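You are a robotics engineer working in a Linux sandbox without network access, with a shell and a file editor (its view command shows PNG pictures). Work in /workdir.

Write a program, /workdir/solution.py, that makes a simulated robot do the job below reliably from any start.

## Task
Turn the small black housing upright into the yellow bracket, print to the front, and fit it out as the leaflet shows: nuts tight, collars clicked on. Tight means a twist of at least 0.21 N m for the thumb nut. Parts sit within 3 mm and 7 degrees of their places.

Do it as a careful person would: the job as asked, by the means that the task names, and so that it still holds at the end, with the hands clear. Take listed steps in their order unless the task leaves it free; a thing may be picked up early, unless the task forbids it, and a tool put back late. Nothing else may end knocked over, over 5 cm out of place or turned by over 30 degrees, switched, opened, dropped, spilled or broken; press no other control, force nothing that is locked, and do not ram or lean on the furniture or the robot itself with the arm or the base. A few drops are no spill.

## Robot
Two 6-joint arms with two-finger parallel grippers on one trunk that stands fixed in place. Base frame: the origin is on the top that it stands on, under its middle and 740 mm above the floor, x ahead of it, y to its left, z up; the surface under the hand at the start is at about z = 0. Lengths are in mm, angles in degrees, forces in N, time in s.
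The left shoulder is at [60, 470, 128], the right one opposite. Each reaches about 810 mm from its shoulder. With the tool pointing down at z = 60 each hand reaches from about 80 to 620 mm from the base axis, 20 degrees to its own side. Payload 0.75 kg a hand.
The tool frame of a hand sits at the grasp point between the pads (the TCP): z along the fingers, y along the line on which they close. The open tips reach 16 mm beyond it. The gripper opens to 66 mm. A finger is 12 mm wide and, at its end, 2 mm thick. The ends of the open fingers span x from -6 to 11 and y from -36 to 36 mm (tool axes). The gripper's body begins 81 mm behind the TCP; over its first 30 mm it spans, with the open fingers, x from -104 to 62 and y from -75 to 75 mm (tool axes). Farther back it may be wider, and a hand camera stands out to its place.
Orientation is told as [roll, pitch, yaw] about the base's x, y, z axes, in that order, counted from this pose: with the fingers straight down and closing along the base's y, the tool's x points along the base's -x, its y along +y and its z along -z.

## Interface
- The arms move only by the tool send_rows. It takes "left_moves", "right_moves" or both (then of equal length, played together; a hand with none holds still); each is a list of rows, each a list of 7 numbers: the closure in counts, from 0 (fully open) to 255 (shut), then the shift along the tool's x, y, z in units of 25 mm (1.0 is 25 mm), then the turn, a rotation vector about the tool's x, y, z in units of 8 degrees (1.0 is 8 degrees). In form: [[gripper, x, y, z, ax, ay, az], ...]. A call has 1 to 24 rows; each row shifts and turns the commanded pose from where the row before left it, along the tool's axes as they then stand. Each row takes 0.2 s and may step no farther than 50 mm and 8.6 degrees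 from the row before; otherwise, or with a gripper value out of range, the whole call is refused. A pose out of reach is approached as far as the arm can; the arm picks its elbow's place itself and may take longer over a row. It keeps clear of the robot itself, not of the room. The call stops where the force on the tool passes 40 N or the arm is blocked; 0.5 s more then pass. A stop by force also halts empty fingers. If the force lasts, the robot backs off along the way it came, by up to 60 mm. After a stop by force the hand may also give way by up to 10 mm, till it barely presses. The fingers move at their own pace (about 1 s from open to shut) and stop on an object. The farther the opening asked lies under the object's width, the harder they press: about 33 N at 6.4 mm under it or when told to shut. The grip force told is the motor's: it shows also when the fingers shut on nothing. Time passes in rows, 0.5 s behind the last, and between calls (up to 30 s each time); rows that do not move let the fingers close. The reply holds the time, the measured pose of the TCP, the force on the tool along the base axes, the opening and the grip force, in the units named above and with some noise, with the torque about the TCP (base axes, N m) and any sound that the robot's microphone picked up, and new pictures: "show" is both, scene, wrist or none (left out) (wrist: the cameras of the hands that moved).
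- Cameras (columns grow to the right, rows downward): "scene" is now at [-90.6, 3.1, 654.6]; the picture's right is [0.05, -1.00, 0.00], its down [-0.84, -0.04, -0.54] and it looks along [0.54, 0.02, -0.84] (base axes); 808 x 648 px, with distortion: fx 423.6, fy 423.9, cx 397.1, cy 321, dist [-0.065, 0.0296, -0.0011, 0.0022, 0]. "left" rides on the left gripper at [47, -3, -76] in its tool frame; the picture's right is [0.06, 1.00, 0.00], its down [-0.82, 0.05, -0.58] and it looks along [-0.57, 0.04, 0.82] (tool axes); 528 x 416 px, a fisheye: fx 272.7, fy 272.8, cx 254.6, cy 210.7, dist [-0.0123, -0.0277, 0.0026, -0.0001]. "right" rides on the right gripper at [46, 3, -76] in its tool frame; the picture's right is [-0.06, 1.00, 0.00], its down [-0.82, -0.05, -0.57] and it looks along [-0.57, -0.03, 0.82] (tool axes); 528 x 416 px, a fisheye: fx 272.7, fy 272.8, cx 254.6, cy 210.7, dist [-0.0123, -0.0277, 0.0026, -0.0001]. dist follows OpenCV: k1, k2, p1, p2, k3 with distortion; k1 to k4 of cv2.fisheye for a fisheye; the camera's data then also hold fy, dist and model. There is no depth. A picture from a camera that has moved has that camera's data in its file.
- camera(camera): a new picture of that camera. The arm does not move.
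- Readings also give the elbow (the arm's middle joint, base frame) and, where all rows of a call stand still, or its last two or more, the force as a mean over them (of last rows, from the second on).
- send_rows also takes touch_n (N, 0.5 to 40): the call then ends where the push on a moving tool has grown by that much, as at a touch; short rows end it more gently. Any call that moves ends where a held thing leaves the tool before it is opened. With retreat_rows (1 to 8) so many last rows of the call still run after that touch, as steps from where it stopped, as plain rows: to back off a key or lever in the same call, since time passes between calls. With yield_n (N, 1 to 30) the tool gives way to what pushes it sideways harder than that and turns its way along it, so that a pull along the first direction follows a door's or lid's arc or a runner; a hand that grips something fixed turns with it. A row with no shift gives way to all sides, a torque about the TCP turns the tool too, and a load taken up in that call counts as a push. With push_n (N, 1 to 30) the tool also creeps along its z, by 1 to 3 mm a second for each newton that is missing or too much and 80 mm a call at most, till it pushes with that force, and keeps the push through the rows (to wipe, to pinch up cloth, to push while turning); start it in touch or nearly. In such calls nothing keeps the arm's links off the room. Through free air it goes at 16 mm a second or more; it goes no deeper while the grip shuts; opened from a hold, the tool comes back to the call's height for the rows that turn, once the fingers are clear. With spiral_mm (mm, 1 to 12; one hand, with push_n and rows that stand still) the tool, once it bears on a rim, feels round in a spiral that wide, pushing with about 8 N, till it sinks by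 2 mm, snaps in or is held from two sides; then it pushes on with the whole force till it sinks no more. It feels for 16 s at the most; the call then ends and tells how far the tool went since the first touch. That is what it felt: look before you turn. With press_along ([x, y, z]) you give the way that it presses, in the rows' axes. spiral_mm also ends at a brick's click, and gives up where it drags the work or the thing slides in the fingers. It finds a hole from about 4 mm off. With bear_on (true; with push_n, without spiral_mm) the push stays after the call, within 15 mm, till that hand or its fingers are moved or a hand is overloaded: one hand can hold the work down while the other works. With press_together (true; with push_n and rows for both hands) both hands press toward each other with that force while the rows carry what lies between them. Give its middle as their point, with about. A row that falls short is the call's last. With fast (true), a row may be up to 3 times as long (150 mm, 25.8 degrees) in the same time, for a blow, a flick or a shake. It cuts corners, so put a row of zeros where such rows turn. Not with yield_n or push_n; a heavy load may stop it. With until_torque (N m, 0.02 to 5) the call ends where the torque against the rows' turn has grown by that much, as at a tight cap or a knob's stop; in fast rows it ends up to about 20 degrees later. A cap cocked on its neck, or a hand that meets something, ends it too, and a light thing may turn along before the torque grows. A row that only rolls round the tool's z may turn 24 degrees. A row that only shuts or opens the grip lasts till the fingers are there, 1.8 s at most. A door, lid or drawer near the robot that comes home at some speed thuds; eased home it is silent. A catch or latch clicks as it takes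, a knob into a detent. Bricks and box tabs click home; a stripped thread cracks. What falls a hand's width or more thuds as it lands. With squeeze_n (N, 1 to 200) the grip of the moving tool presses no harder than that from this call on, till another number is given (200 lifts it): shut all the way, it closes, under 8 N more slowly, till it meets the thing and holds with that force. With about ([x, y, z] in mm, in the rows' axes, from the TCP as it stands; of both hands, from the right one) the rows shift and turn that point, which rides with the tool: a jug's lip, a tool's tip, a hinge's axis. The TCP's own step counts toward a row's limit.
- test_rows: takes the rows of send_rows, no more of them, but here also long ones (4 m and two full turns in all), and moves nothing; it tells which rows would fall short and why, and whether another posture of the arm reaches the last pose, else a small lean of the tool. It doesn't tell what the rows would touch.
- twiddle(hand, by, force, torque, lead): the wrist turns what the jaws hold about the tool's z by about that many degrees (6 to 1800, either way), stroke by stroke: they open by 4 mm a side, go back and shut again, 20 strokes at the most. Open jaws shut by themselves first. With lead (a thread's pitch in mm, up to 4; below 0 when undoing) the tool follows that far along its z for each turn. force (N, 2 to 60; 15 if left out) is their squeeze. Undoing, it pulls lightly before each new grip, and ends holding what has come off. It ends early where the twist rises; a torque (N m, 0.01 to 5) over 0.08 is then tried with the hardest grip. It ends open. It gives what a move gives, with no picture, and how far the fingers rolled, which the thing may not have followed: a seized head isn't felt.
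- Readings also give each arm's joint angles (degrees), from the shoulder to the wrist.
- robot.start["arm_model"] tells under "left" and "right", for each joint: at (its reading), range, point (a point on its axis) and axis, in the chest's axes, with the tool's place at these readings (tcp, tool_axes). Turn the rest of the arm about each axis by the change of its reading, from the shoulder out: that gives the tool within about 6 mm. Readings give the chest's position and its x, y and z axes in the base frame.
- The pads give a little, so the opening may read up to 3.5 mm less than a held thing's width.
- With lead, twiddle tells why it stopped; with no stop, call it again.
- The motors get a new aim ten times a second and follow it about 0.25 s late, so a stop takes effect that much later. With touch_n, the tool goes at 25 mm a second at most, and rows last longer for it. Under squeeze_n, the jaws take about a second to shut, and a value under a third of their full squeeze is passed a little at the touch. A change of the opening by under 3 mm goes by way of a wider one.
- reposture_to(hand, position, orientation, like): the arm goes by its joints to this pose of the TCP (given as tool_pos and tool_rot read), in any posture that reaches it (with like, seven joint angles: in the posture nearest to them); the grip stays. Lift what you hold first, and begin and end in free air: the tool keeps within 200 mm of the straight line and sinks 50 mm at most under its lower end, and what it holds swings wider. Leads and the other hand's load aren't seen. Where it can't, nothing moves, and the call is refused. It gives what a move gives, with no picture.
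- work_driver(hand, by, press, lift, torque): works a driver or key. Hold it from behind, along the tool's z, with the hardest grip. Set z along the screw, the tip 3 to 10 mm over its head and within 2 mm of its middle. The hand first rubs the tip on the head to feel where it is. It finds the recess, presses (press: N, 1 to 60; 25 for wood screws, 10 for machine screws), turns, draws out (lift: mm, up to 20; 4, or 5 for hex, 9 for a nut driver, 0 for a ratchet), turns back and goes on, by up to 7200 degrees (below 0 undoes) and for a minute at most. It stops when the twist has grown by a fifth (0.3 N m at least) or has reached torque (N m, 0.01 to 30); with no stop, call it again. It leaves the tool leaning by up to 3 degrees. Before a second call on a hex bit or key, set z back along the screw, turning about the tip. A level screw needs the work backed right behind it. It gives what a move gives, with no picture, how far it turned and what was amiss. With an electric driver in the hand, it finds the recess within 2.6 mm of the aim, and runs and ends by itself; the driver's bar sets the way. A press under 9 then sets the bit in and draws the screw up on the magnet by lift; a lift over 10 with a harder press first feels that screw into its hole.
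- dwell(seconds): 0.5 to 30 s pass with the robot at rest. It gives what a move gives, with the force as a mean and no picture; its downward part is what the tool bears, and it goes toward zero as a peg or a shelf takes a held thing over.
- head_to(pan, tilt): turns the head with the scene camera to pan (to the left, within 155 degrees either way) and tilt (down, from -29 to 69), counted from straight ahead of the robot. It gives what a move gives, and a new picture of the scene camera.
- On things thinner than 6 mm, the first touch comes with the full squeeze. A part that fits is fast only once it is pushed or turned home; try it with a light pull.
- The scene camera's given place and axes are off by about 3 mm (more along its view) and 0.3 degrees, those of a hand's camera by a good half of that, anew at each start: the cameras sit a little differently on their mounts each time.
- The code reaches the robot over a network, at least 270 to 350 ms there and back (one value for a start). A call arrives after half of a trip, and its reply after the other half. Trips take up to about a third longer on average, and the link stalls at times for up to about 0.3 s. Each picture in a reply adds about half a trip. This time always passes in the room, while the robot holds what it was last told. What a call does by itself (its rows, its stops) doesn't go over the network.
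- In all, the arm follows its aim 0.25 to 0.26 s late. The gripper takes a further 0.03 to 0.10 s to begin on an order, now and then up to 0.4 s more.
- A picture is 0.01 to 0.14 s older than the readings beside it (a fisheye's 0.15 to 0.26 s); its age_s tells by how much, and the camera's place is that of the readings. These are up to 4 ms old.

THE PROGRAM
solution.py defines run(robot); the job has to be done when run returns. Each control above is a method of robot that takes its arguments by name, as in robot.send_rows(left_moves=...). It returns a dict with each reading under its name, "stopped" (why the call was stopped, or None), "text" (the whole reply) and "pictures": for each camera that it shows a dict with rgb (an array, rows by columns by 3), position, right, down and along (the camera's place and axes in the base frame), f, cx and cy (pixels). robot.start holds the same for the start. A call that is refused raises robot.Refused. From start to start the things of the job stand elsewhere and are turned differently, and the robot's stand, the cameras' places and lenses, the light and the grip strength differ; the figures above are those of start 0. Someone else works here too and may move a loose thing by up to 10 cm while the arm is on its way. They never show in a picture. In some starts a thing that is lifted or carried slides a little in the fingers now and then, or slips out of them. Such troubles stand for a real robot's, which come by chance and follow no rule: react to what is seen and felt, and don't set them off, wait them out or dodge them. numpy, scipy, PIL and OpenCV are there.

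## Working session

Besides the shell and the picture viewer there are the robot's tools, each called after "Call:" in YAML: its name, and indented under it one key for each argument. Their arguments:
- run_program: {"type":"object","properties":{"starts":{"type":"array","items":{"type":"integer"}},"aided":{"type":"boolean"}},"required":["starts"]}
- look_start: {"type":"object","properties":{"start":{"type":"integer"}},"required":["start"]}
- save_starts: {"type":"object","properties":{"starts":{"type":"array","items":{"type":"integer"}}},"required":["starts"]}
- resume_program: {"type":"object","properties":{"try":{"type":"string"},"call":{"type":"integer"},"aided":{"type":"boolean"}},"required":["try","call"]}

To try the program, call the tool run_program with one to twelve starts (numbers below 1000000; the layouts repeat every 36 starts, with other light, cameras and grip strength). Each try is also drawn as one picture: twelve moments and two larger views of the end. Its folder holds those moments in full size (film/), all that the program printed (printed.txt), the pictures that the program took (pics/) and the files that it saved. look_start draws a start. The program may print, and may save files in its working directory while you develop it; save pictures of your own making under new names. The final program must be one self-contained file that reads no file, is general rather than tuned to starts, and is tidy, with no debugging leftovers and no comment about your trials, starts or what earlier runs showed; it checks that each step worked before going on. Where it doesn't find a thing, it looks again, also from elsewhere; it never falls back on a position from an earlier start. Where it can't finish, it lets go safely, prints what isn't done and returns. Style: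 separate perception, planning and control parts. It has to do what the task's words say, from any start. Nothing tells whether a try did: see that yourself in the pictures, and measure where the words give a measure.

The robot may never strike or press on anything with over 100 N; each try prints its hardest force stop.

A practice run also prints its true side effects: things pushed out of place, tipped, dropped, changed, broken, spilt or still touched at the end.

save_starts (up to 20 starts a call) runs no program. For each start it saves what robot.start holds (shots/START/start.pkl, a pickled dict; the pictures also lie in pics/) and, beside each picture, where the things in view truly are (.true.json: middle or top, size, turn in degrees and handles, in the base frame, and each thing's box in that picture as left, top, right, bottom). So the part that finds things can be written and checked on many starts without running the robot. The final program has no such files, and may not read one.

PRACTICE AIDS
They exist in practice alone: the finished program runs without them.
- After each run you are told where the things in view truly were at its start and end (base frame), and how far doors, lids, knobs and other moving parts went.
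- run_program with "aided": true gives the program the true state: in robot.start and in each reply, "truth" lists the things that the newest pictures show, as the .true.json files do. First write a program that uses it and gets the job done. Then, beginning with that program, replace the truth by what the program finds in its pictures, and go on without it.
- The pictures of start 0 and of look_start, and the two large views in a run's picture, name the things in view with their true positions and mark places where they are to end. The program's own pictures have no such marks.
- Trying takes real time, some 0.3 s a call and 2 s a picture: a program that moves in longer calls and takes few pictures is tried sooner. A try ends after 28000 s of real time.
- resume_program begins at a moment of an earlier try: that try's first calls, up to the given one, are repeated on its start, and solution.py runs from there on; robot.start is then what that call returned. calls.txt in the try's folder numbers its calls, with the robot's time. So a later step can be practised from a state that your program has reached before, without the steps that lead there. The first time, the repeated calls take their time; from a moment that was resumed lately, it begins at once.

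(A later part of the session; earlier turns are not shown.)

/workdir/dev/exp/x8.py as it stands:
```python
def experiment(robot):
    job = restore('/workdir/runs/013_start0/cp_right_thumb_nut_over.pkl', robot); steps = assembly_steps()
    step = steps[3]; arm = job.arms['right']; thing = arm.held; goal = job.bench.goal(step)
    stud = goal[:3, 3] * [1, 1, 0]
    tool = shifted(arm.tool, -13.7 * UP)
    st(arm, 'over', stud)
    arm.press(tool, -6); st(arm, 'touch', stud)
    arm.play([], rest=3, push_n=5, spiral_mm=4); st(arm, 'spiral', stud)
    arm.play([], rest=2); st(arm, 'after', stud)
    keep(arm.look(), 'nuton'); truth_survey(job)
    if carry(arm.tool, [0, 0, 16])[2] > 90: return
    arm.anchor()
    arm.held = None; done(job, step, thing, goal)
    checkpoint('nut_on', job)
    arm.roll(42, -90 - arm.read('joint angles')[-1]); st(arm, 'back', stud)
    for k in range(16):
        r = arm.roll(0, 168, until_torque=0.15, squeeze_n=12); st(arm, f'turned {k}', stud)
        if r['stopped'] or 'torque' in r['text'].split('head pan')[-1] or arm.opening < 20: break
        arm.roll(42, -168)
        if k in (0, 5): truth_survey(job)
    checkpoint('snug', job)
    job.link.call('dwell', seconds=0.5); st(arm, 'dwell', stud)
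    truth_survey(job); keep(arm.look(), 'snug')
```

View /workdir/dev/v.jpg

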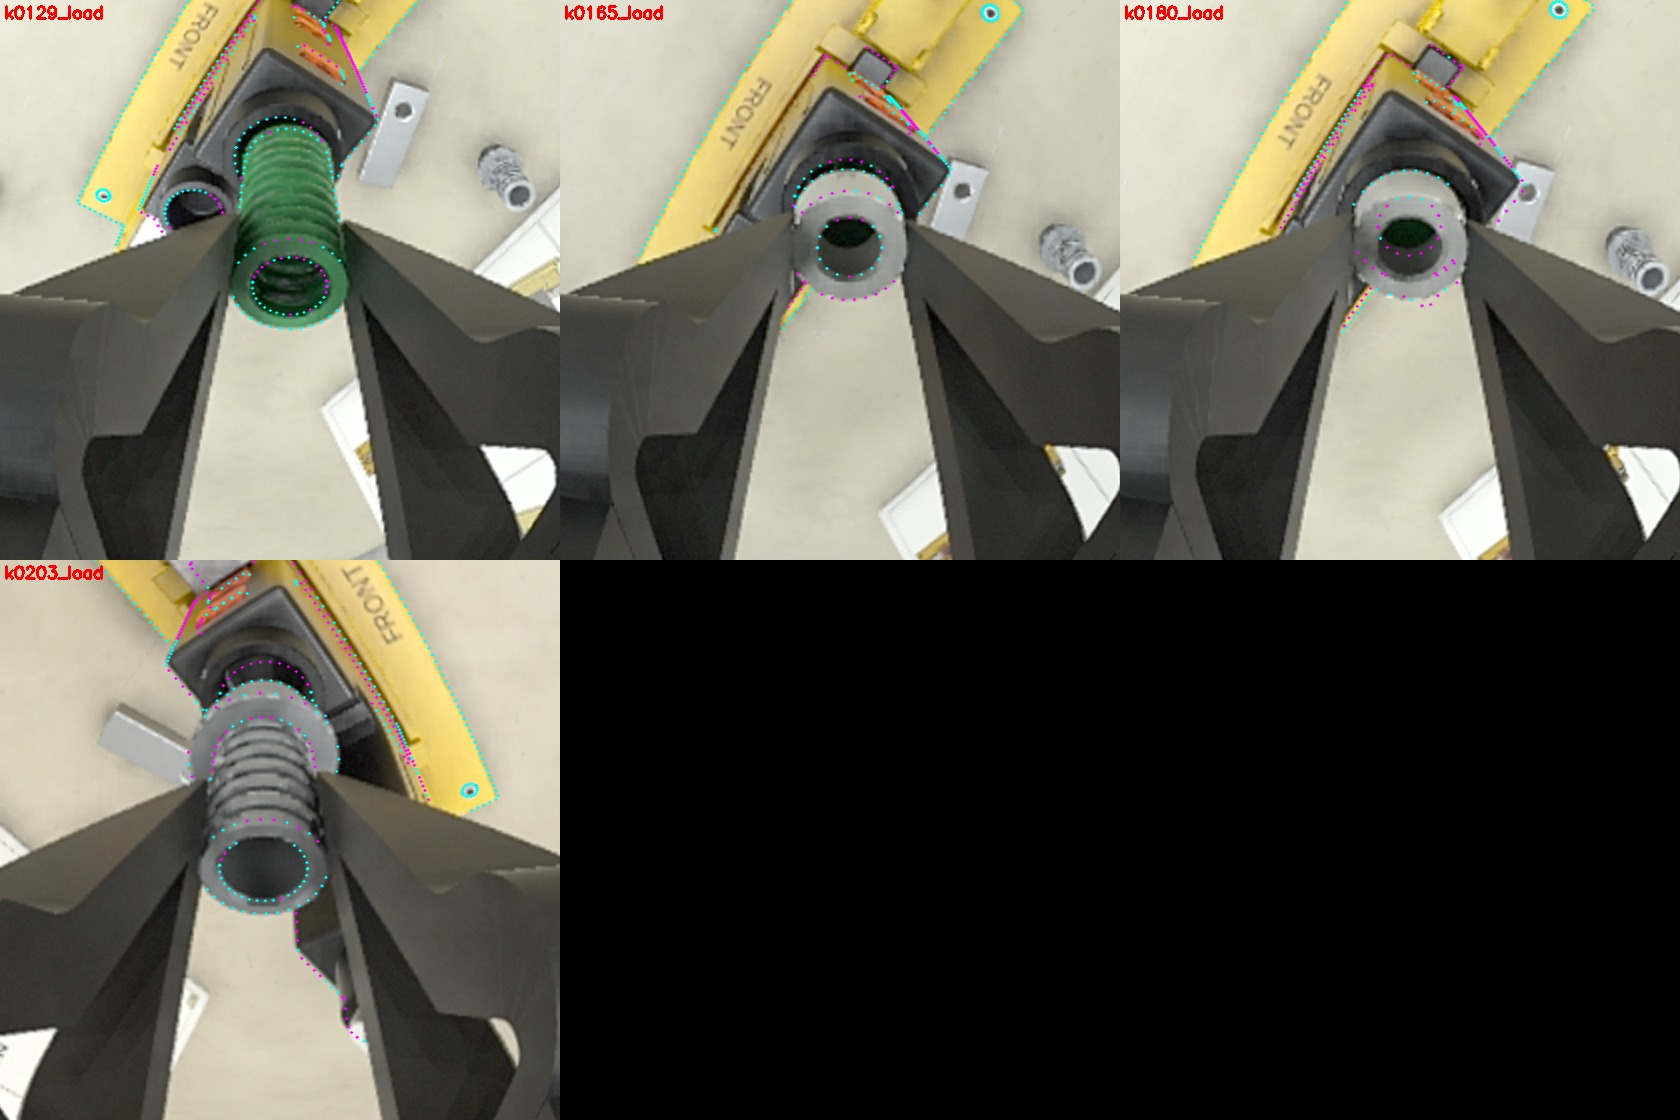

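```bash
cd /workdir/dev; wc -l src/* exp/h.py exp/x9.py exp/x8.py; cat src/00_head.py src/10_shapes.py src/15_things.py
```

```text
   80 src/00_head.py
   88 src/10_shapes.py
  110 src/15_things.py
  236 src/20_vision.py
   22 src/25_locate.py
   59 src/30_calib.py
  157 src/40_plan.py
  110 src/45_choose.py
   78 src/47_bench.py
  239 src/50_arm.py
  157 src/60_job.py
  106 exp/h.py
   24 exp/x9.py
   23 exp/x8.py
 1489 total
"""Assemble the cable guide: housing, toe clamps, thumb nuts, spring, slider, spouts and collars.

Lengths are in mm, angles in degrees, poses are 4 x 4 matrices in the base frame.
The file has four parts: geometry, perception, planning and control.
"""
import itertools
from dataclasses import dataclass, field

import cv2
import numpy as np
from scipy.spatial import ConvexHull
from scipy.spatial.transform import Rotation

# ======================================================================================
# Geometry: poses and the shapes of the things
# ======================================================================================

UP = np.array([0.0, 0.0, 1.0])


def unit(v):
    v = np.asarray(v, float)
    return v / (np.linalg.norm(v, axis=-1, keepdims=True) + 1e-12)


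def turn(vector):
    """Rotation matrix of a rotation vector."""
    return cv2.Rodrigues(np.radians(np.asarray(vector, float)))[0]


def turn_vector(matrix):
    return Rotation.from_matrix(matrix).as_rotvec(degrees=True)


def pose(position=(0, 0, 0), rotation=np.eye(3)):
    out = np.eye(4)
    out[:3, :3], out[:3, 3] = rotation, position
    return out


def inverse(frame):
    return pose(-frame[:3, :3].T @ frame[:3, 3], frame[:3, :3].T)


def carry(frame, points):
    """Points given in a frame, in the frame's parent."""
    return np.asarray(points, float) @ frame[:3, :3].T + frame[:3, 3]


def shifted(frame, by):
    return pose(frame[:3, 3] + by, frame[:3, :3])


def nudge(step, pivot):
    """Rigid motion of a shift step[:3] and a turn step[3:] about a pivot."""
    rotation = turn(step[3:])
    return pose(pivot + step[:3] - rotation @ pivot, rotation)


def difference(goal, start):
    """Shift and turn, along the base axes, that lead from one pose to another."""
    return np.r_[goal[:3, 3] - start[:3, 3], turn_vector(goal[:3, :3] @ start[:3, :3].T)]


def displaced(frame, step):
    return pose(frame[:3, 3] + step[:3], turn(step[3:]) @ frame[:3, :3])


def heading(vector):
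    return float(np.degrees(np.arctan2(vector[1], vector[0])))


def angle_between(a, b):
    return float(np.degrees(np.arccos(np.clip(unit(a) @ unit(b), -1, 1))))


def wrapped(angle):
    return (angle + 180) % 360 - 180


# Typical colours of the surfaces. Only their differences across an edge are used.
COLOURS = {
    'table': (175, 163, 138), 'shade': (80, 72, 56), 'hole': (12, 12, 12), 'finger': (26, 24, 22),
    'yellow': (190, 148, 18),
    'black': (48, 48, 50),
    'orange': (215, 70, 32), 'orange side': (140, 42, 18),
    'brass': (180, 150, 55), 'brass side': (105, 78, 22),
    'green': (50, 140, 65), 'green side': (28, 80, 34),
    'white': (235, 230, 222), 'white side': (165, 160, 148),
    'steel': (150, 150, 152), 'steel side': (105, 103, 98),
    'grey': (125, 127, 133), 'grey side': (66, 66, 66),
}
SURFACE = {name: index for index, name in enumerate(COLOURS)}


class Solid:
    """Convex body between two matching outlines; the faces that look along `face` have the colour `top`."""

    def __init__(self, lower, upper, top, side=None, face=UP):
        lower, upper = np.asarray(lower, float), np.asarray(upper, float)
        self.corners = np.vstack([lower, upper])
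        planes = np.unique(np.round(ConvexHull(self.corners).equations, 6), axis=0)
        self.normals, self.offsets = planes[:, :3], planes[:, 3]
        side = side or (top + ' side' if top + ' side' in SURFACE else top)
        self.surfaces = np.where(self.normals @ face > 0.6, SURFACE[top], SURFACE[side])
        self.edges = [(a, b) for ring in (lower, upper) for a, b in zip(ring, np.roll(ring, 1, 0))]
        self.edges += list(zip(lower, upper))
        self.centre = (self.corners.min(0) + self.corners.max(0)) / 2
        self.radius = np.linalg.norm(self.corners - self.centre, axis=1).max()

    def cast(self, origin, rays):
        """Indices of the rays that hit, with the distance and the surface met."""
        to_centre = self.centre - origin
        near = np.flatnonzero((rays @ to_centre) ** 2 > to_centre @ to_centre - self.radius ** 2)
        slope = rays[near] @ self.normals.T
        reach = -(self.normals @ origin + self.offsets) / np.where(np.abs(slope) < 1e-9, 1e-9, slope)
        entry = np.where(slope < -1e-9, reach, -np.inf)
        depth = entry.max(1)
        hit = (depth > 0) & (depth < np.where(slope >= -1e-9, reach, np.inf).min(1))
        return near[hit], depth[hit], self.surfaces[entry[hit].argmax(1)]

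    def distance(self, points):
        """A lower bound of the distance to points, negative inside."""
        return (points @ self.normals.T + self.offsets).max(1)


class Shape:
    """Union of solids, with sample points along their edges."""

    def __init__(self, solids, spacing):
        self.solids = solids
        points, tangents = [], []
        for a, b in (edge for solid in solids for edge in solid.edges):
            length = np.linalg.norm(b - a)
            if length > 0.3:
                count = max(1, round(length / spacing))
                points.append(a + np.outer((np.arange(count) + 0.5) / count, b - a))
                tangents.append(np.tile((b - a) / length, (count, 1)))
        self.points, self.tangents = np.vstack(points), np.vstack(tangents)


def prism(outline, low, high, top, side=None):
    return Solid([(x, y, low) for x, y in outline], [(x, y, high) for x, y in outline], top, side)


def rectangle(x0, x1, y0, y1):
    return [(x0, y0), (x1, y0), (x1, y1), (x0, y1)]


def arc(x, y, radius, start=0, end=360, count=32):
    angles = np.radians(np.linspace(start, end, count, endpoint=end - start < 360))
    return list(zip(x + radius * np.cos(angles), y + radius * np.sin(angles)))


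def cylinder(radius, low, high, top, side=None, y=0.0, x=0.0):
    return prism(arc(x, y, radius, count=32 if radius > 6 else 16), low, high, top, side)


def spot(radius, height, colour, y=0.0, x=0.0):
    """A round mark on a top face, such as the mouth of a hole."""
    return cylinder(radius, height - 0.1, height + radius * 0.002 + 0.02 / radius, colour, colour, y, x)


def slab(outline, front, back, top, side=None):
    """Prism along x with an outline in y and z; the face to the front has the colour `top`."""
    return Solid([(front, y, z) for y, z in outline], [(back, y, z) for y, z in outline], top, side, (-1, 0, 0))


# The bracket's frame: origin under its middle, FRONT toward -x. The housing's frame: origin in the
# middle of its underside, print toward -x, tall tower toward +y.
POCKET_FLOOR = 12.0
WALL_TOP = 53.0
PEDESTAL_TOP = 59.5
STUD_Y, STUD_TOP = 105.2, 89.0
TALL_MOUTH = np.array([0.0, 30.2, 174.0])
SHORT_MOUTH = np.array([0.0, -30.2, 118.4])
CLAMP_HOLE = 18.0
FINGER_TIP = 16.0
TIP = np.array([3.0, 0.0, FINGER_TIP])  # the middle between the finger tips, in the tool frame
FULL_OPENING = 66.0


def bracket_shape():
    solids = [prism(rectangle(-49.6, 49.6, -134.4, 134.4), 1.4, 11.7, 'yellow')]
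    for s in (-1, 1):
        solids += [prism(rectangle(-15.2, 15.2, s * 66, s * 122.1), 11.7, PEDESTAL_TOP, 'yellow'),
                   prism(rectangle(-23.7, 23.7, s * 51.5, s * 64.7), 11.7, WALL_TOP, 'yellow'),
                   prism(rectangle(s * 20, s * 23.7, -51.5, 51.5), 11.7, WALL_TOP - 0.5, 'yellow'),
                   cylinder(3.65, PEDESTAL_TOP, STUD_TOP, 'steel', 'steel', y=s * STUD_Y)]
        for t in (-1, 1):
            solids += [spot(4.5, 11.7, 'steel', s * 120.1, t * 35.8),
                       prism(rectangle(t * 12, t * 15.3, s * 67.3, s * 78), PEDESTAL_TOP, PEDESTAL_TOP + 5.5, 'yellow')]
    return Shape(solids, 4)


def housing_shape():
    wide, thick = 49.5, 18.7
    belly = arc(wide - 5.5, 5.5, 5.5, 270, 360, 4) + rectangle(-wide, wide, 0, 84.3)[2:] + arc(35 - wide, 35, 35, 180, 270, 9)
    solids = [slab(belly, -thick, thick, 'black'),
              slab(rectangle(10.7, wide, 84.3, 159.8), -thick, thick, 'black'),
              slab(rectangle(-wide, -10.7, 84.3, 104.1), -thick, thick, 'black'),
              slab(rectangle(-63.5, 63.5, 39.8, 47.3), -8.5, 8.5, 'black'),
              slab(rectangle(-40.1, 38.9, 46, 78.8), -thick - 0.02, 0.1 - thick, 'orange', 'orange')]
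    for _, y, z in (TALL_MOUTH, SHORT_MOUTH):
        solids += [cylinder(15.4, z - 14.3, z, 'black', y=y), spot(11.45, z, 'hole', y)]
    for s, z in ((1, 63), (1, 91), (1, 142), (-1, 63), (-1, 91)):
        solids.append(slab(rectangle(s * (wide - 1), s * (wide + 1.8), z - 6, z + 6), -7.3, 7.3, 'orange', 'orange'))
    return Shape(solids, 3)


def robot_shape(shoulders):
    """The post of the scene camera and the feet of the arms."""
    solids = [cylinder(50, 0, 45, 'grey'), cylinder(42, 45, 85, 'grey'),
              Solid([(x, y, 85) for x, y in arc(-4, 0, 25, count=12)], [(x, y, 600) for x, y in arc(-131, 0, 25, count=12)], 'grey')]
    for x, y, _ in shoulders:
        plate = [(x + a * s, y + b * t) for a, b in ((102, 26), (26, 102)) for s in (-1, 1) for t in (-1, 1)]
        plate.sort(key=lambda corner: heading(np.subtract(corner, (x, y))))
        solids += [prism(plate, 0, 20, 'black'), cylinder(70, 20, 80, 'black', y=y, x=x), cylinder(58, 80, 160, 'black', y=y, x=x),
                   prism(rectangle(x - 240, x - 50, y - 48, y + 48), 0, 80, 'black')]
    return Shape(solids, 50)


def finger_shape(opening):
    """Both fingers in the tool frame."""
    solids = []
    for s in (-1, 1):
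        def at(x, y, z):
            return x, s * (opening / 2 + y), z
        solids += [Solid([at(8.3, 0.5, FINGER_TIP), at(-1.7, 0.5, FINGER_TIP), at(-1.7, 2.2, FINGER_TIP), at(8.3, 2.2, FINGER_TIP)],
                         [at(20.3, 5, -45), at(-25, 7.3, -45), at(-25, 29.5, -45), at(20.3, 29.5, -45)], 'finger'),
                   prism(rectangle(-25, 25, s * (opening / 2 + 7.5), s * (opening / 2 + 45)), -75, -45, 'finger')]
    return Shape(solids, 3)


def ring_shape(radius, height, bore, colour, inside):
    return Shape([cylinder(radius, 0, height, colour), spot(bore, height, inside)], 3)


@dataclass(frozen=True, eq=False)
class Kind:
    """A sort of thing. Its frame has the origin in the middle of its underside."""
    name: str
    shape: Shape
    height: float
    radius: float         # of a circle round it, seen from above
    width: float = 0.0    # between the fingers
    grip: tuple = (0, 0, 0)  # the point that the finger tips go to
    round: bool = True
    pad: tuple = tuple(TIP)  # the point of the tool frame that goes there
    depth_doubt: float = 1.2  # how well its size in a hand's picture tells its distance


BRACKET = bracket_shape()
# The leaflet stands like a tent. Its frame: origin under the middle of its lower front edge, print toward -x.
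LEAFLET = Shape([Solid([(x, y, 0) for x, y in rectangle(0, 193, -210, 210)],
                       [(x, y, 265) for x, y in rectangle(132, 138, -210, 210)], 'white', 'white')], 10)
HOUSING = Kind('housing', housing_shape(), 174, 64, 41.5, (0, 30.2, 128), round=False)
CLAMP = Kind('toe clamp', Shape([prism(rectangle(-34, 34, -11, 11), 0, 12, 'steel', 'shade'),
                                 spot(5.4, 12, 'hole', x=CLAMP_HOLE)], 2), 12, 36, 22, (16, 0, 4), round=False)
NUT = Kind('thumb nut', Shape([cylinder(8, 0, 6, 'brass'), cylinder(14.6, 6, 16, 'brass'), spot(5, 16, 'hole')], 3), 16, 15, 30, (0, 0, 6),
           pad=(0, 0, FINGER_TIP), depth_doubt=3.0)
SPRING = Kind('spring', ring_shape(10.2, 45, 6.5, 'green', 'green side'), 45, 11, 21, (0, 0, 32))
SLIDER = Kind('slider', ring_shape(11, 14, 6, 'white', 'white side'), 14, 11, 22, (0, 0, 7))
SPOUT = Kind('hose spout', Shape([cylinder(11, 0, 14, 'grey'), cylinder(15.5, 14, 17, 'grey'), cylinder(10.2, 17, 50, 'grey'),
                                  spot(7, 50, 'hole')], 3), 50, 16, 20, (0, 0, 30))
COLLAR = Kind('collar', ring_shape(20, 20.5, 11.4, 'orange', 'orange side'), 20.5, 20, 40, (0, 0, 8))


@dataclass(eq=False)
class Thing:
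    kind: Kind
    pose: np.ndarray

    @property
    def body(self):
        return self.kind.shape, self.pose
```

```bash
cd /workdir/dev; cat src/50_arm.py
```

```text
# ======================================================================================
# Control: one arm
# ======================================================================================

JOINT_PLAY = np.array([0.11, 0.24, 0.36, 0.14, 0.18, 0.16])  # a little under what friction holds the joints back by


def closure_for(opening):
    return 255 * (1 - np.clip(opening / FULL_OPENING, 0, 1))


class Trouble(Exception):
    """A step did not go as planned."""


class Link:
    """The robot's controls and its newest readings."""

    def __init__(self, robot):
        self.robot = robot
        self.readings = robot.start

    def call(self, control, **arguments):
        reply = getattr(self.robot, control)(**arguments)
        if 'left_tool_pos' in reply:
            self.readings = reply
        return reply

    def picture(self, camera):
        return Picture(self.call('camera', camera=camera)['pictures'][camera])


class Arm:
    """Moves one hand. `aim` is what the motors are told, `reading` what they tell, `tool` where the hand truly is."""

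    def __init__(self, link, side):
        start = link.readings
        self.link, self.side = link, side
        self.linkage = Linkage(start['arm_model'][side], np.array(start['chest position']))
        self.error = PoseError(self.linkage)
        self.aim = self.wanted = self.reading
        self.lead = np.zeros(6)
        self.told_mount = inverse(self.reading) @ Picture(start['pictures'][side]).pose
        self.mount = self.told_mount
        self.mount_doubt = np.diag([2.5, 2.5, 2.5, 0.1, 0.1, 0.1]) ** 2
        self.closure = 0.0
        self.held = None
        self.in_hand = self.as_gripped = None
        self.parked = False

    def read(self, name):
        return self.link.readings[f'{self.side}_{name}']

    @property
    def reading(self):
        return pose(self.read('tool_pos'), tool_rotation(*self.read('tool_rot')[::-1]))

    @property
    def tool(self):
        return self.error.true(self.reading)

    @property
    def opening(self):
        return self.read('width')

    def play(self, aims, rest=0, **options):
        """Sends aims as rows. The reply's 'short' tells whether they ended early."""
        rows = []
        for aim in aims:
            step = difference(aim, self.aim)
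            count = int(np.ceil(max(np.linalg.norm(step[:3]) / 48, np.linalg.norm(step[3:]) / 8.4, 0.1)))
            for _ in range(count):
                local = step.reshape(2, 3) @ self.aim[:3, :3] / count
                rows.append([self.closure, *local[0] / 25, *local[1] / 8])
                self.aim = displaced(self.aim, step / count)
        rows += [[self.closure, 0, 0, 0, 0, 0, 0]] * rest
        for first in range(0, len(rows), 24):
            moves = [[float(value) for value in row] for row in rows[first:first + 24]]
            reply = self.link.call('send_rows', **{f'{self.side}_moves': moves}, **options)
            short = bool(reply['stopped']) or 'out of reach' in reply['text']
            if short:
                self.lead = np.zeros(6)
                self.anchor()
                break
        return dict(reply, short=short)

    def follow(self, path, free=True, **options):
        """Moves along true poses, leading each joint by as much as its friction holds it back.

        In free air the hand's miss is taken for an error of the aim, and the next move makes up for it.
        """
        aims, joints = [], self.linkage.posture(self.reading if free else self.wanted).joints
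        for tool in path:
            self.wanted = self.error.reading(tool)
            posture = self.linkage.posture(self.wanted)
            play = JOINT_PLAY + [0, 0.0015 * np.hypot(*(posture.points[3] - posture.points[0])[:2]), 0, 0, 0, 0]
            self.lead = np.clip(self.lead + play * (posture.joints - joints) / 0.1, -play, play)
            aims.append(posture.bent(self.lead))
            joints = posture.joints
        reply = self.play(aims, **options)
        if free:
            self.anchor()
        return reply

    def anchor(self):
        self.wanted = self.reading
        self.aim = self.linkage.posture(self.wanted).bent(self.lead)

    def relax(self, rest=0):
        """Aims at where the hand is, so that it neither creeps nor presses."""
        self.lead = np.zeros(6)
        self.wanted = self.reading
        return self.play([self.wanted], rest)

    def lower(self, goal, heights):
        """Comes down toward a goal in stages; each stage makes up for the miss of the one before."""
        for height in heights:
            self.follow(leg(self.tool, shifted(goal, height * UP), step=16), rest=1)

    def press(self, goal, beyond, rest=1):
        """Goes straight down to a goal and aims past it; the soft joints turn that into a light push."""
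        start = self.error.true(self.wanted)
        path = leg(start, shifted(start, (goal[2, 3] - beyond - start[2, 3]) * UP), step=5)
        return self.follow(path, free=False, rest=rest)

    def rise(self, height):
        return self.follow(leg(self.tool, shifted(self.tool, height * UP), step=12))

    def check_load(self):
        if self.held and self.opening < self.held.kind.width - 6:
            name, self.held = self.held.kind.name, None
            raise Trouble(f'the {name} has slipped out')

    def swung(self, tool, point, by):
        """A tool pose turned about the wrist, whose joints have the least play, so that a point moves sideways."""
        wrist = carry(tool, [0, 0, -self.linkage.hand])
        lever = carry(tool, point) - wrist
        by = np.r_[by[:2], -(by[:2] @ lever[:2]) / lever[2]]
        return nudge(np.r_[0, 0, 0, np.degrees(np.cross(lever, by) / (lever @ lever))], wrist) @ tool

    def miss(self, goal, point):
        """What a point of the tool frame still has to go to its place at the goal."""
        return carry(goal, point) - carry(self.tool, point)

    def steer(self, goal, point, within=0.4):
        """Brings a point of the tool frame right over its place at the goal."""
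        for _ in range(3):
            if np.linalg.norm(self.miss(goal, point)[:2]) > within:
                self.follow([self.swung(self.tool, point, self.miss(goal, point))], rest=1)

    def feel_down(self, goal, point, rims, twist=0.0, home=2.5):
        """Sinks in small steps to a goal, and circles lightly where it lands on a rim. Returns the height left.

        `rims` are the heights at which it may land; it counts as home when stopped within `home` of the goal.
        """
        aim, free_lag = self.error.true(self.wanted), 2.0
        while True:
            before = -self.miss(goal, point)[2]
            step = float(np.clip(min(before - rim if before > rim - 4 else np.inf for rim in (*rims, 0)) - 2, 2, 9))
            aim = shifted(aim, -step * UP)
            if before > max(rims) + 1:
                aim = self.swung(aim, point, 0.7 * self.miss(goal, point))
            self.follow(leg(self.error.true(self.wanted), aim, step=5), free=False, rest=1)
            self.check_load()
            height = -self.miss(goal, point)[2]
            lag = carry(self.tool, point)[2] - carry(aim, point)[2]
            log('feel', round(height, 1), 'lag', round(lag, 1), self.miss(goal, point)[:2], 'F', self.read('force'))
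            if before - height > 0.6 * step:
                free_lag = lag
            if height < -home:
                return height
            if lag > free_lag + 2.5:
                if height < home or not self.wiggle(aim, point, twist):
                    return height
                aim = self.swung(aim, point, carry(self.tool, point) - carry(aim, point))

    def wiggle(self, aim, point, twist):
        """Circles about an aim, wider and wider, until the hand sinks."""
        top = carry(self.tool, point)[2]
        for radius in (1.0, 1.8, 2.6, 3.4):
            path = [self.swung(nudge(np.r_[0, 0, 0, twist * radius * np.sin(2 * a) * UP], carry(aim, point)) @ aim, point,
                               radius * np.array([np.cos(a), np.sin(a)])) for a in np.radians(np.arange(0, 391, 30))]
            self.follow(path + [aim], free=False, rest=1)
            log('wiggle', radius, round(top - carry(self.tool, point)[2], 1), carry(self.tool, point) - carry(aim, point), 'F', self.read('force'))
            if top - carry(self.tool, point)[2] > 1.5:
                return True
        return False

    def roll(self, opening, angle, pace=24.0, **options):
        """Sets the fingers, then turns the last joint alone."""
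        self.closure = closure_for(opening)
        count = int(np.ceil(abs(angle) / pace))
        moves = [[float(self.closure), 0, 0, 0, 0, 0, share * float(angle) / count / 8] for share in [0] + [1] * count]
        self.aim = self.aim @ pose(rotation=turn(angle * UP))
        return self.link.call('send_rows', **{f'{self.side}_moves': moves}, **options)

    def set_fingers(self, opening, **options):
        self.closure = closure_for(opening)
        return self.play([], rest=1, **options)

    def look(self):
        """A picture of the hand's camera, placed where the camera is believed to be."""
        picture = self.link.picture(self.side)
        picture.reading = picture.pose @ inverse(self.told_mount)
        self.place_camera(picture)
        return picture

    def place_camera(self, picture):
        picture.tool = self.error.true(picture.reading)
        picture.pose = picture.tool @ self.mount

    def own_bodies(self, picture):
        """The fingers and what they hold."""
        bodies = [(finger_shape(self.opening), picture.tool)]
        return bodies + ([(self.held.kind.shape, picture.tool @ self.in_hand)] if self.held else [])

    def calibrate_mount(self, picture):
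        """Finds the camera's place on the gripper from where it sees the open fingers."""
        picture.pose = self.mount
        fit = fit_edges(picture, [(finger_shape(self.opening), pose())], [], TIP, self.mount_doubt,
                        search=10 * (self.mount_doubt[1, 1] > 1), clear=0)
        if fit.score > 0.6:
            self.mount = inverse(fit.motion) @ self.mount
            self.mount_doubt = np.linalg.inv(np.linalg.inv(self.mount_doubt) + fit.information)
        self.place_camera(picture)
        return fit

    def localise(self, picture, fixed, others):
        """Learns where the hand is from the fixed bodies in its picture."""
        doubt = self.error.doubt(picture.reading)
        blur = np.sqrt(np.trace(doubt[:3, :3])) * 1.5 + np.sqrt(np.trace(doubt[3:, 3:])) * 5
        fit = fit_edges(picture, fixed, others + self.own_bodies(picture), picture.tool[:3, 3], 4 * doubt + np.diag([1, 1, 1, 0.1, 0.1, 0.1]),
                        search=int(np.clip(2 * blur, 8, 44)), reaches=(10, 6, 4, 2.5) if blur > 8 else (5, 3, 2))
        if fit.score > 0.5 and fit.count > 40:
            self.error.learn(picture.reading, fit.information, -fit.evidence, [0.15, 0.15, 0.15, 0.05, 0.05, 0.05])
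            self.place_camera(picture)
        return fit
```

```bash
cd /workdir/dev; cat src/60_job.py; cat exp/h.py; cat exp/x9.py
```

```text
# ======================================================================================
# Control: the job
# ======================================================================================

class Job:
    def __init__(self, robot):
        self.link = Link(robot)
        self.arms = {side: Arm(self.link, side) for side in ('left', 'right')}
        self.bench = Bench(robot_shape([arm.linkage.shoulder for arm in self.arms.values()]))

    # ---- moving about

    def go(self, arm, goal, rest=0):
        """Takes a clear route to a tool pose."""
        load = (arm.held.kind.shape, arm.in_hand) if arm.held else None
        opening = max(arm.opening, FULL_OPENING * (1 - arm.closure / 255))
        path = plan_route(Surroundings(arm.linkage, self.bench.bodies(arm.held), opening, load), arm.tool, goal)
        if path is None:
            raise Trouble('there is no clear route')
        arm.parked = False
        reply = arm.follow(path, rest=rest)
        arm.check_load()
        if reply['short']:
            raise Trouble('the arm was stopped on its way')

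    def park(self, *arms):
        for arm in arms or self.arms.values():
            if not arm.parked:
                self.go(arm, parking_pose(arm.linkage))
                arm.parked = True

    def observe(self, arm):
        """A picture from a hand at rest, whose pose is corrected by the bracket in it."""
        arm.relax()
        picture = arm.look()
        fit = arm.localise(picture, self.bench.landmarks(), self.bench.clutter(arm.held))
        log('localise', round(fit.score, 2), fit.count, fit.step)
        return picture

    def calibrate(self, arm):
        """Learns the arm's errors from a few views of the bracket."""
        self.park(*(other for other in self.arms.values() if other is not arm))
        good = 0
        for goal in calibration_views(Surroundings(arm.linkage, self.bench.bodies(), FULL_OPENING), self.bench.bracket):
            self.go(arm, goal, rest=1)
            arm.relax()
            picture = arm.look()
            arm.calibrate_mount(picture)
            fit = arm.localise(picture, self.bench.landmarks(), self.bench.clutter())
            log('calibrate', arm.side, arm.mount[:3, 3], round(fit.score, 2), fit.count, fit.step)
            keep(picture, 'cal', B=self.bench.bracket)
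            good += fit.score > 0.7
            if good == 4:
                return
        if good < 2:
            raise Trouble(f'the {arm.side} hand does not find the bracket')

    # ---- picking up and putting down

    def measure(self, arm, thing):
        """Where the hand sees a thing on the table."""
        picture = self.observe(arm)
        fit = fit_resting(picture, thing, self.bench.bodies(thing) + arm.own_bodies(picture))
        log('measure', thing.kind.name, round(fit.score, 2), fit.count, fit.step)
        keep(picture, 'measure', B=self.bench.bracket, thing=fit.motion @ thing.pose, kind=thing.kind.name, w=arm.opening)
        if fit.score < 0.45:
            raise Trouble(f'the {thing.kind.name} is not where it was')
        return fit.motion @ thing.pose

    def measure_load(self, arm, picture):
        """Corrects the pose of the held thing in the hand."""
        fit = fit_held(picture, arm.held.kind, arm.as_gripped, [(finger_shape(arm.opening), picture.tool)] + self.bench.bodies(arm.held))
        log('load', round(fit.score, 2), fit.count, (fit.step.reshape(2, 3) @ picture.tool[:3, :3]).ravel())
        if fit.score > 0.35:
            arm.in_hand = inverse(picture.tool) @ fit.motion @ picture.tool @ arm.as_gripped
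        keep(picture, 'load', B=self.bench.bracket, thing=picture.tool @ arm.in_hand, kind=arm.held.kind.name, w=arm.opening, H=self.bench.housing and self.bench.housing.pose)

    def pick(self, arm, thing, grasp):
        kind = thing.kind
        arm.closure = closure_for(kind.width + 20)
        self.go(arm, shifted(thing.pose @ grasp, 42 * UP), rest=1)
        seen = self.measure(arm, thing)
        goal = seen @ grasp
        arm.lower(goal, (12, 4, 0))
        miss = difference(goal, arm.tool)
        log('at grasp', miss)
        if np.linalg.norm(miss[:3]) > 3.5:
            raise Trouble(f'the fingers did not get round the {kind.name}')
        arm.relax()
        arm.set_fingers(0)
        log('closed', arm.opening, difference(goal, arm.tool))
        if abs(arm.opening - kind.width) > 5:
            raise Trouble(f'the fingers missed the {kind.name}')
        arm.held, arm.in_hand = thing, inverse(arm.tool) @ seen
        arm.in_hand[1, 3] -= carry(arm.in_hand, kind.grip)[1]
        arm.as_gripped = arm.in_hand
        arm.rise(30)
        arm.check_load()

    def let_go(self, arm, rise):
        """Opens a little and draws the fingers off the held thing."""
        thing, arm.held = arm.held, None
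        arm.relax()
        arm.set_fingers(thing.kind.width + 10)
        arm.anchor()
        arm.rise(rise)

    def set_down(self, arm, goal):
        """Stands the held thing on the table."""
        thing = arm.held
        self.go(arm, shifted(goal, 26 * UP) @ inverse(arm.in_hand), rest=1)
        self.measure_load(arm, self.observe(arm))
        tool = goal @ inverse(arm.in_hand)
        arm.lower(tool, (14, 7))
        arm.press(tool, 7)
        log('down', difference(arm.tool @ arm.in_hand, goal), arm.read('force'))
        thing.pose = shifted(goal, difference(arm.tool @ arm.in_hand, goal)[:3] * [1, 1, 0])
        self.let_go(arm, thing.kind.height - thing.kind.grip[2] + 18)

    def bring(self, step):
        """Gets a part for a step into a hand, by way of a stop on the table if need be. Returns the arm and the goal."""
        for _ in range(4):
            thing, plan = self.bench.plan(step, {side: arm.linkage for side, arm in self.arms.items()})
            if not plan:
                raise Trouble(f'no {step.kind.name} can be reached')
            log('PLAN', step.name, thing.pose[:3, 3], [(t.side, tool_angles(t.grasp), t.goal[:3, 3], round(t.effort)) for t in plan])
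            arm = self.arms[plan[0].side]
            self.park(*(other for other in self.arms.values() if other is not arm))
            self.pick(arm, thing, plan[0].grasp)
            if len(plan) == 1:
                return arm, plan[0].goal
            self.set_down(arm, plan[0].goal)
        raise Trouble(f'the {step.kind.name} does not get to its place')

    # ---- fitting

    def align(self, arm, step, goal):
        """Holds the part just over its place, lined up by the camera. Returns the tool pose for the part's place."""
        clear = step.entry + 5
        self.go(arm, goal @ pose(step.aside + (clear + 16) * UP) @ inverse(arm.in_hand), rest=1)
        for heights, share in (((clear + 8, clear + 3), 0.5), ((clear,), 0)):
            picture = self.observe(arm)
            self.measure_load(arm, picture)
            if step.on_housing:
                fit = fit_housing(picture, self.bench.housing, arm.own_bodies(picture) + self.bench.bodies(self.bench.housing, arm.held))
                log('housing', round(fit.score, 2), fit.count, fit.step)
                if fit.score > 0.5:
                    self.bench.housing.pose, goal = fit.motion @ self.bench.housing.pose, fit.motion @ goal
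            tool = goal @ inverse(arm.in_hand)
            arm.lower(shifted(tool, share * goal[:3, :3] @ step.aside), heights)
            log('hover', difference(shifted(tool, heights[-1] * UP), arm.tool))
        point = carry(arm.in_hand, step.point)
        arm.steer(tool, point)
        log('steered', carry(tool, point) - carry(arm.tool, point))
        return tool


# ---------------- development harness ----------------
import pickle, time, os, traceback
np.set_printoptions(suppress=True, precision=1, linewidth=200)
_LOG = open('log.txt', 'a', buffering=1)
def log(*a):
    print(f'[{Spy.n}]', *a, file=_LOG)
class Spy:
    n = 0
    calls = []
    pics = 0
    def __init__(self, robot):
        self.robot = robot; self.start = robot.start; self.Refused = robot.Refused; self.truth = robot.start.get('truth')
    def __getattr__(self, name):
        def call(**k):
            r = getattr(self.robot, name)(**k)
            Spy.n += 1
            if r.get('truth') is not None: self.truth = r['truth']
            extra = [l for l in r['text'].split('\n') if l.strip() and not l.startswith(('t:', 'left_', 'right_', 'chest', 'head pan', 'left joints allow', 'right joints allow'))]
            opts = {a: b for a, b in k.items() if not a.endswith('_moves')}
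            if name != 'camera' and (extra or opts or r.get('stopped')): log('   ', name, opts, r.get('stopped') or '', *extra)
            Spy.calls.append((Spy.n, name, k, {a: b for a, b in r.items() if a != 'pictures'}))
            return r
        return call
def keep(picture, tag, **more):
    d = dict(rgb=picture.rgb, pose=picture.pose, focal=picture.focal, middle=picture.middle, k=picture.k, fisheye=picture.fisheye,
             tool=getattr(picture, 'tool', None), reading=getattr(picture, 'reading', None), **more)
    pickle.dump(d, open(f'k{Spy.n:04d}_{tag}.pkl', 'wb'))
AIMS = []
_play = Arm.play
def play(self, aims, rest=0, **o):
    before = self.aim
    r = _play(self, aims, rest, **o)
    AIMS.append(dict(n=Spy.n, side=self.side, before=before, aims=list(aims), aim=self.aim, reading=self.reading, q=self.read('joint angles'), F=self.read('force'), T=self.read('torque'), rest=rest, short=r['short'], t=r['t'], o=o))
    return r
Arm.play = play
def finish():
    pickle.dump(dict(calls=Spy.calls, aims=AIMS), open('calls.pkl', 'wb'))
def truth_thing(t):
    kind = {'small black housing': HOUSING, 'green spring': SPRING, 'white slider': SLIDER, 'toe clamp': CLAMP, 'grey hose spout': SPOUT, 'thumb nut': NUT, 'orange collar': COLLAR}.get(t['name'])
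    if kind is None: return None
    if kind is HOUSING and t['tilt'] > 45: return Thing(kind, pose(t['centre'], turn([0, 0, t['yaw'] + 90]) @ turn([0, 90, 0])) @ pose([0, 0, -87]))
    return Thing(kind, pose([*t['centre'][:2], t['foot_top_z'][0]], turn([0, 0, t['yaw']])))
def quick_bracket(p):
    t = p.tone
    m = ((t[..., 2] > 0.85) & (t[..., 1] < 0.55) & (t[..., 1] > 0.1)).astype('uint8')
    n, lab, st, cen = cv2.connectedComponentsWithStats(m)
    i = 1 + np.argmax(st[1:, 4])
    c = p.on_plane(cen[i], 28)
    F = pose([c[0], c[1], 0])
    for search in (14, 0):
        f = fit_edges(p, [(BRACKET, F)], [], F[:3, 3], [10, 10, .01, .01, .01, 3], search=search, reaches=(4, 3, 2, 1.5))
        F = f.motion @ F
    log('bracket', F[:3, 3], round(heading(F[:3, 0]), 2), f.score)
    return F
def checkpoint(name, state):
    link = state.link; robot = link.robot; link.robot = None
    readings = link.readings; link.readings = {k: v for k, v in readings.items() if k != 'pictures'}
    import io
    class P(pickle.Pickler):
        def persistent_id(self, o):
            for k, v in globals().items():
                if o is v and isinstance(o, (Kind, Shape, type)) and k.isidentifier() and (not isinstance(o, type) or o.__module__ == Arm.__module__): return k
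    with open(f'cp_{name}.pkl', 'wb') as f: P(f).dump((Spy.n, state))
    link.robot = robot; link.readings = readings
    log('CHECKPOINT', name)
def restore(path, robot):
    class U(pickle.Unpickler):
        def persistent_load(self, k): return globals()[k]
    Spy.n, state = U(open(path, 'rb')).load()
    state.link.robot = robot
    return state
def run(robot):
    try: experiment(Spy(robot))
    except Exception: log(traceback.format_exc()); print(traceback.format_exc()[-1200:])
    finally: finish()

def truth_survey(job):
    p = job.link.picture('scene'); tr = job.link.robot.truth; keep(p, 'scene', truth=tr)
    b = job.bench
    if b.bracket is None:
        b.bracket = quick_bracket(p)
        for t in tr:
            if t['name'] == 'leaflet': b.leaflet = pose([*t['centre'][:2], 0], turn([0, 0, t['yaw'] + 90])) @ pose([-96.5, 0, 0])
        b.loose = [t for t in map(truth_thing, tr) if t]
    log('TRUTH', [(t['name'][-6:], t['centre'], t['yaw'], t['tilt']) for t in tr if t['centre'][2] > 40 and t['name'] != 'leaflet' or t['tilt']])
def where(a, tool, tag):
    log(tag, 'off', difference(a.tool, tool), 'F', a.read('force'), 'T', a.read('torque'), 'w', a.opening, 't', a.link.readings['t'])
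def done(job, step, thing, frame):
    job.bench.loose.remove(thing); thing.pose = frame; job.bench.fitted[step.name] = thing
def start_job(robot):
    job = Job(robot)
    for a in job.arms.values(): a.follow(leg(a.tool, parking_pose(a.linkage))); a.parked = True
    truth_survey(job)
    for s in ('right', 'left'): job.calibrate(job.arms[s])
    return job
def simple(job, step, beyond=7):
    arm, goal = job.bring(step); thing = arm.held
    tool = job.align(arm, step, goal)
    checkpoint(step.name.replace(' ', '_') + '_over', job)
    arm.press(tool, beyond); where(arm, tool, 'pressed')
    job.measure_load(arm, job.observe(arm))
    done(job, step, thing, arm.tool @ arm.in_hand if thing.kind is HOUSING else goal)
    job.let_go(arm, thing.kind.height - thing.kind.grip[2] + 25)
    checkpoint(step.name.replace(' ', '_'), job)
def st(arm, tag, stud):
    log(tag, 'tip', carry(arm.tool, [0, 0, 16]) - stud, 'q6', arm.read('joint angles')[-1], 'F', arm.read('force'), 'T', arm.read('torque'), 'w', arm.opening, arm.read('grip_force'), 't', arm.link.readings['t'])
def put(job, step, rims, twist=0, home=2.5, off=(0,0,0)):
    arm, goal = job.bring(step); thing = arm.held
    tool = job.align(arm, step, goal)
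    checkpoint(step.name.replace(' ', '_') + '_over', job)
    h = arm.feel_down(shifted(tool, off), carry(arm.in_hand, step.point), rims, twist, home); log('LEFT', h)
    job.measure_load(arm, job.observe(arm))
    checkpoint(step.name.replace(' ', '_') + '_down', job)
    return arm, thing, goal, tool, h
def release(job, step, arm, thing, goal):
    done(job, step, thing, goal); job.let_go(arm, thing.kind.height - thing.kind.grip[2] + 25)
    keep(job.observe(arm), 'after', B=job.bench.bracket, H=job.bench.housing.pose, w=arm.opening)
    job.park(); truth_survey(job)
    checkpoint(step.name.replace(' ', '_'), job)
def experiment(robot):
    job = restore('/workdir/runs/011_start0/cp_housing.pkl', robot); steps = assembly_steps()
    job.bench.housing.pose = job.bench.bracket @ steps[0].place
    for i, rims, twist, home in ((1, (29.5, 5.5), 2, 2.5), (5, (24,), 0, 1), (6, (6,), 0, 2.5), (7, (14,), 0, 2.5), (8, (14,), 0, 2.5), (9, (48, 30, 15), 0, 2.5)):
        step = steps[i]
        arm, thing, goal, tool, h = put(job, step, rims, twist, home)
        if h > 3 and i != 9: break
        if i == 9:
            for n in (10, 20, 30): arm.play([], rest=6, push_n=n); where(arm, tool, 'pushed')
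            arm.anchor()
        release(job, step, arm, thing, goal)
```

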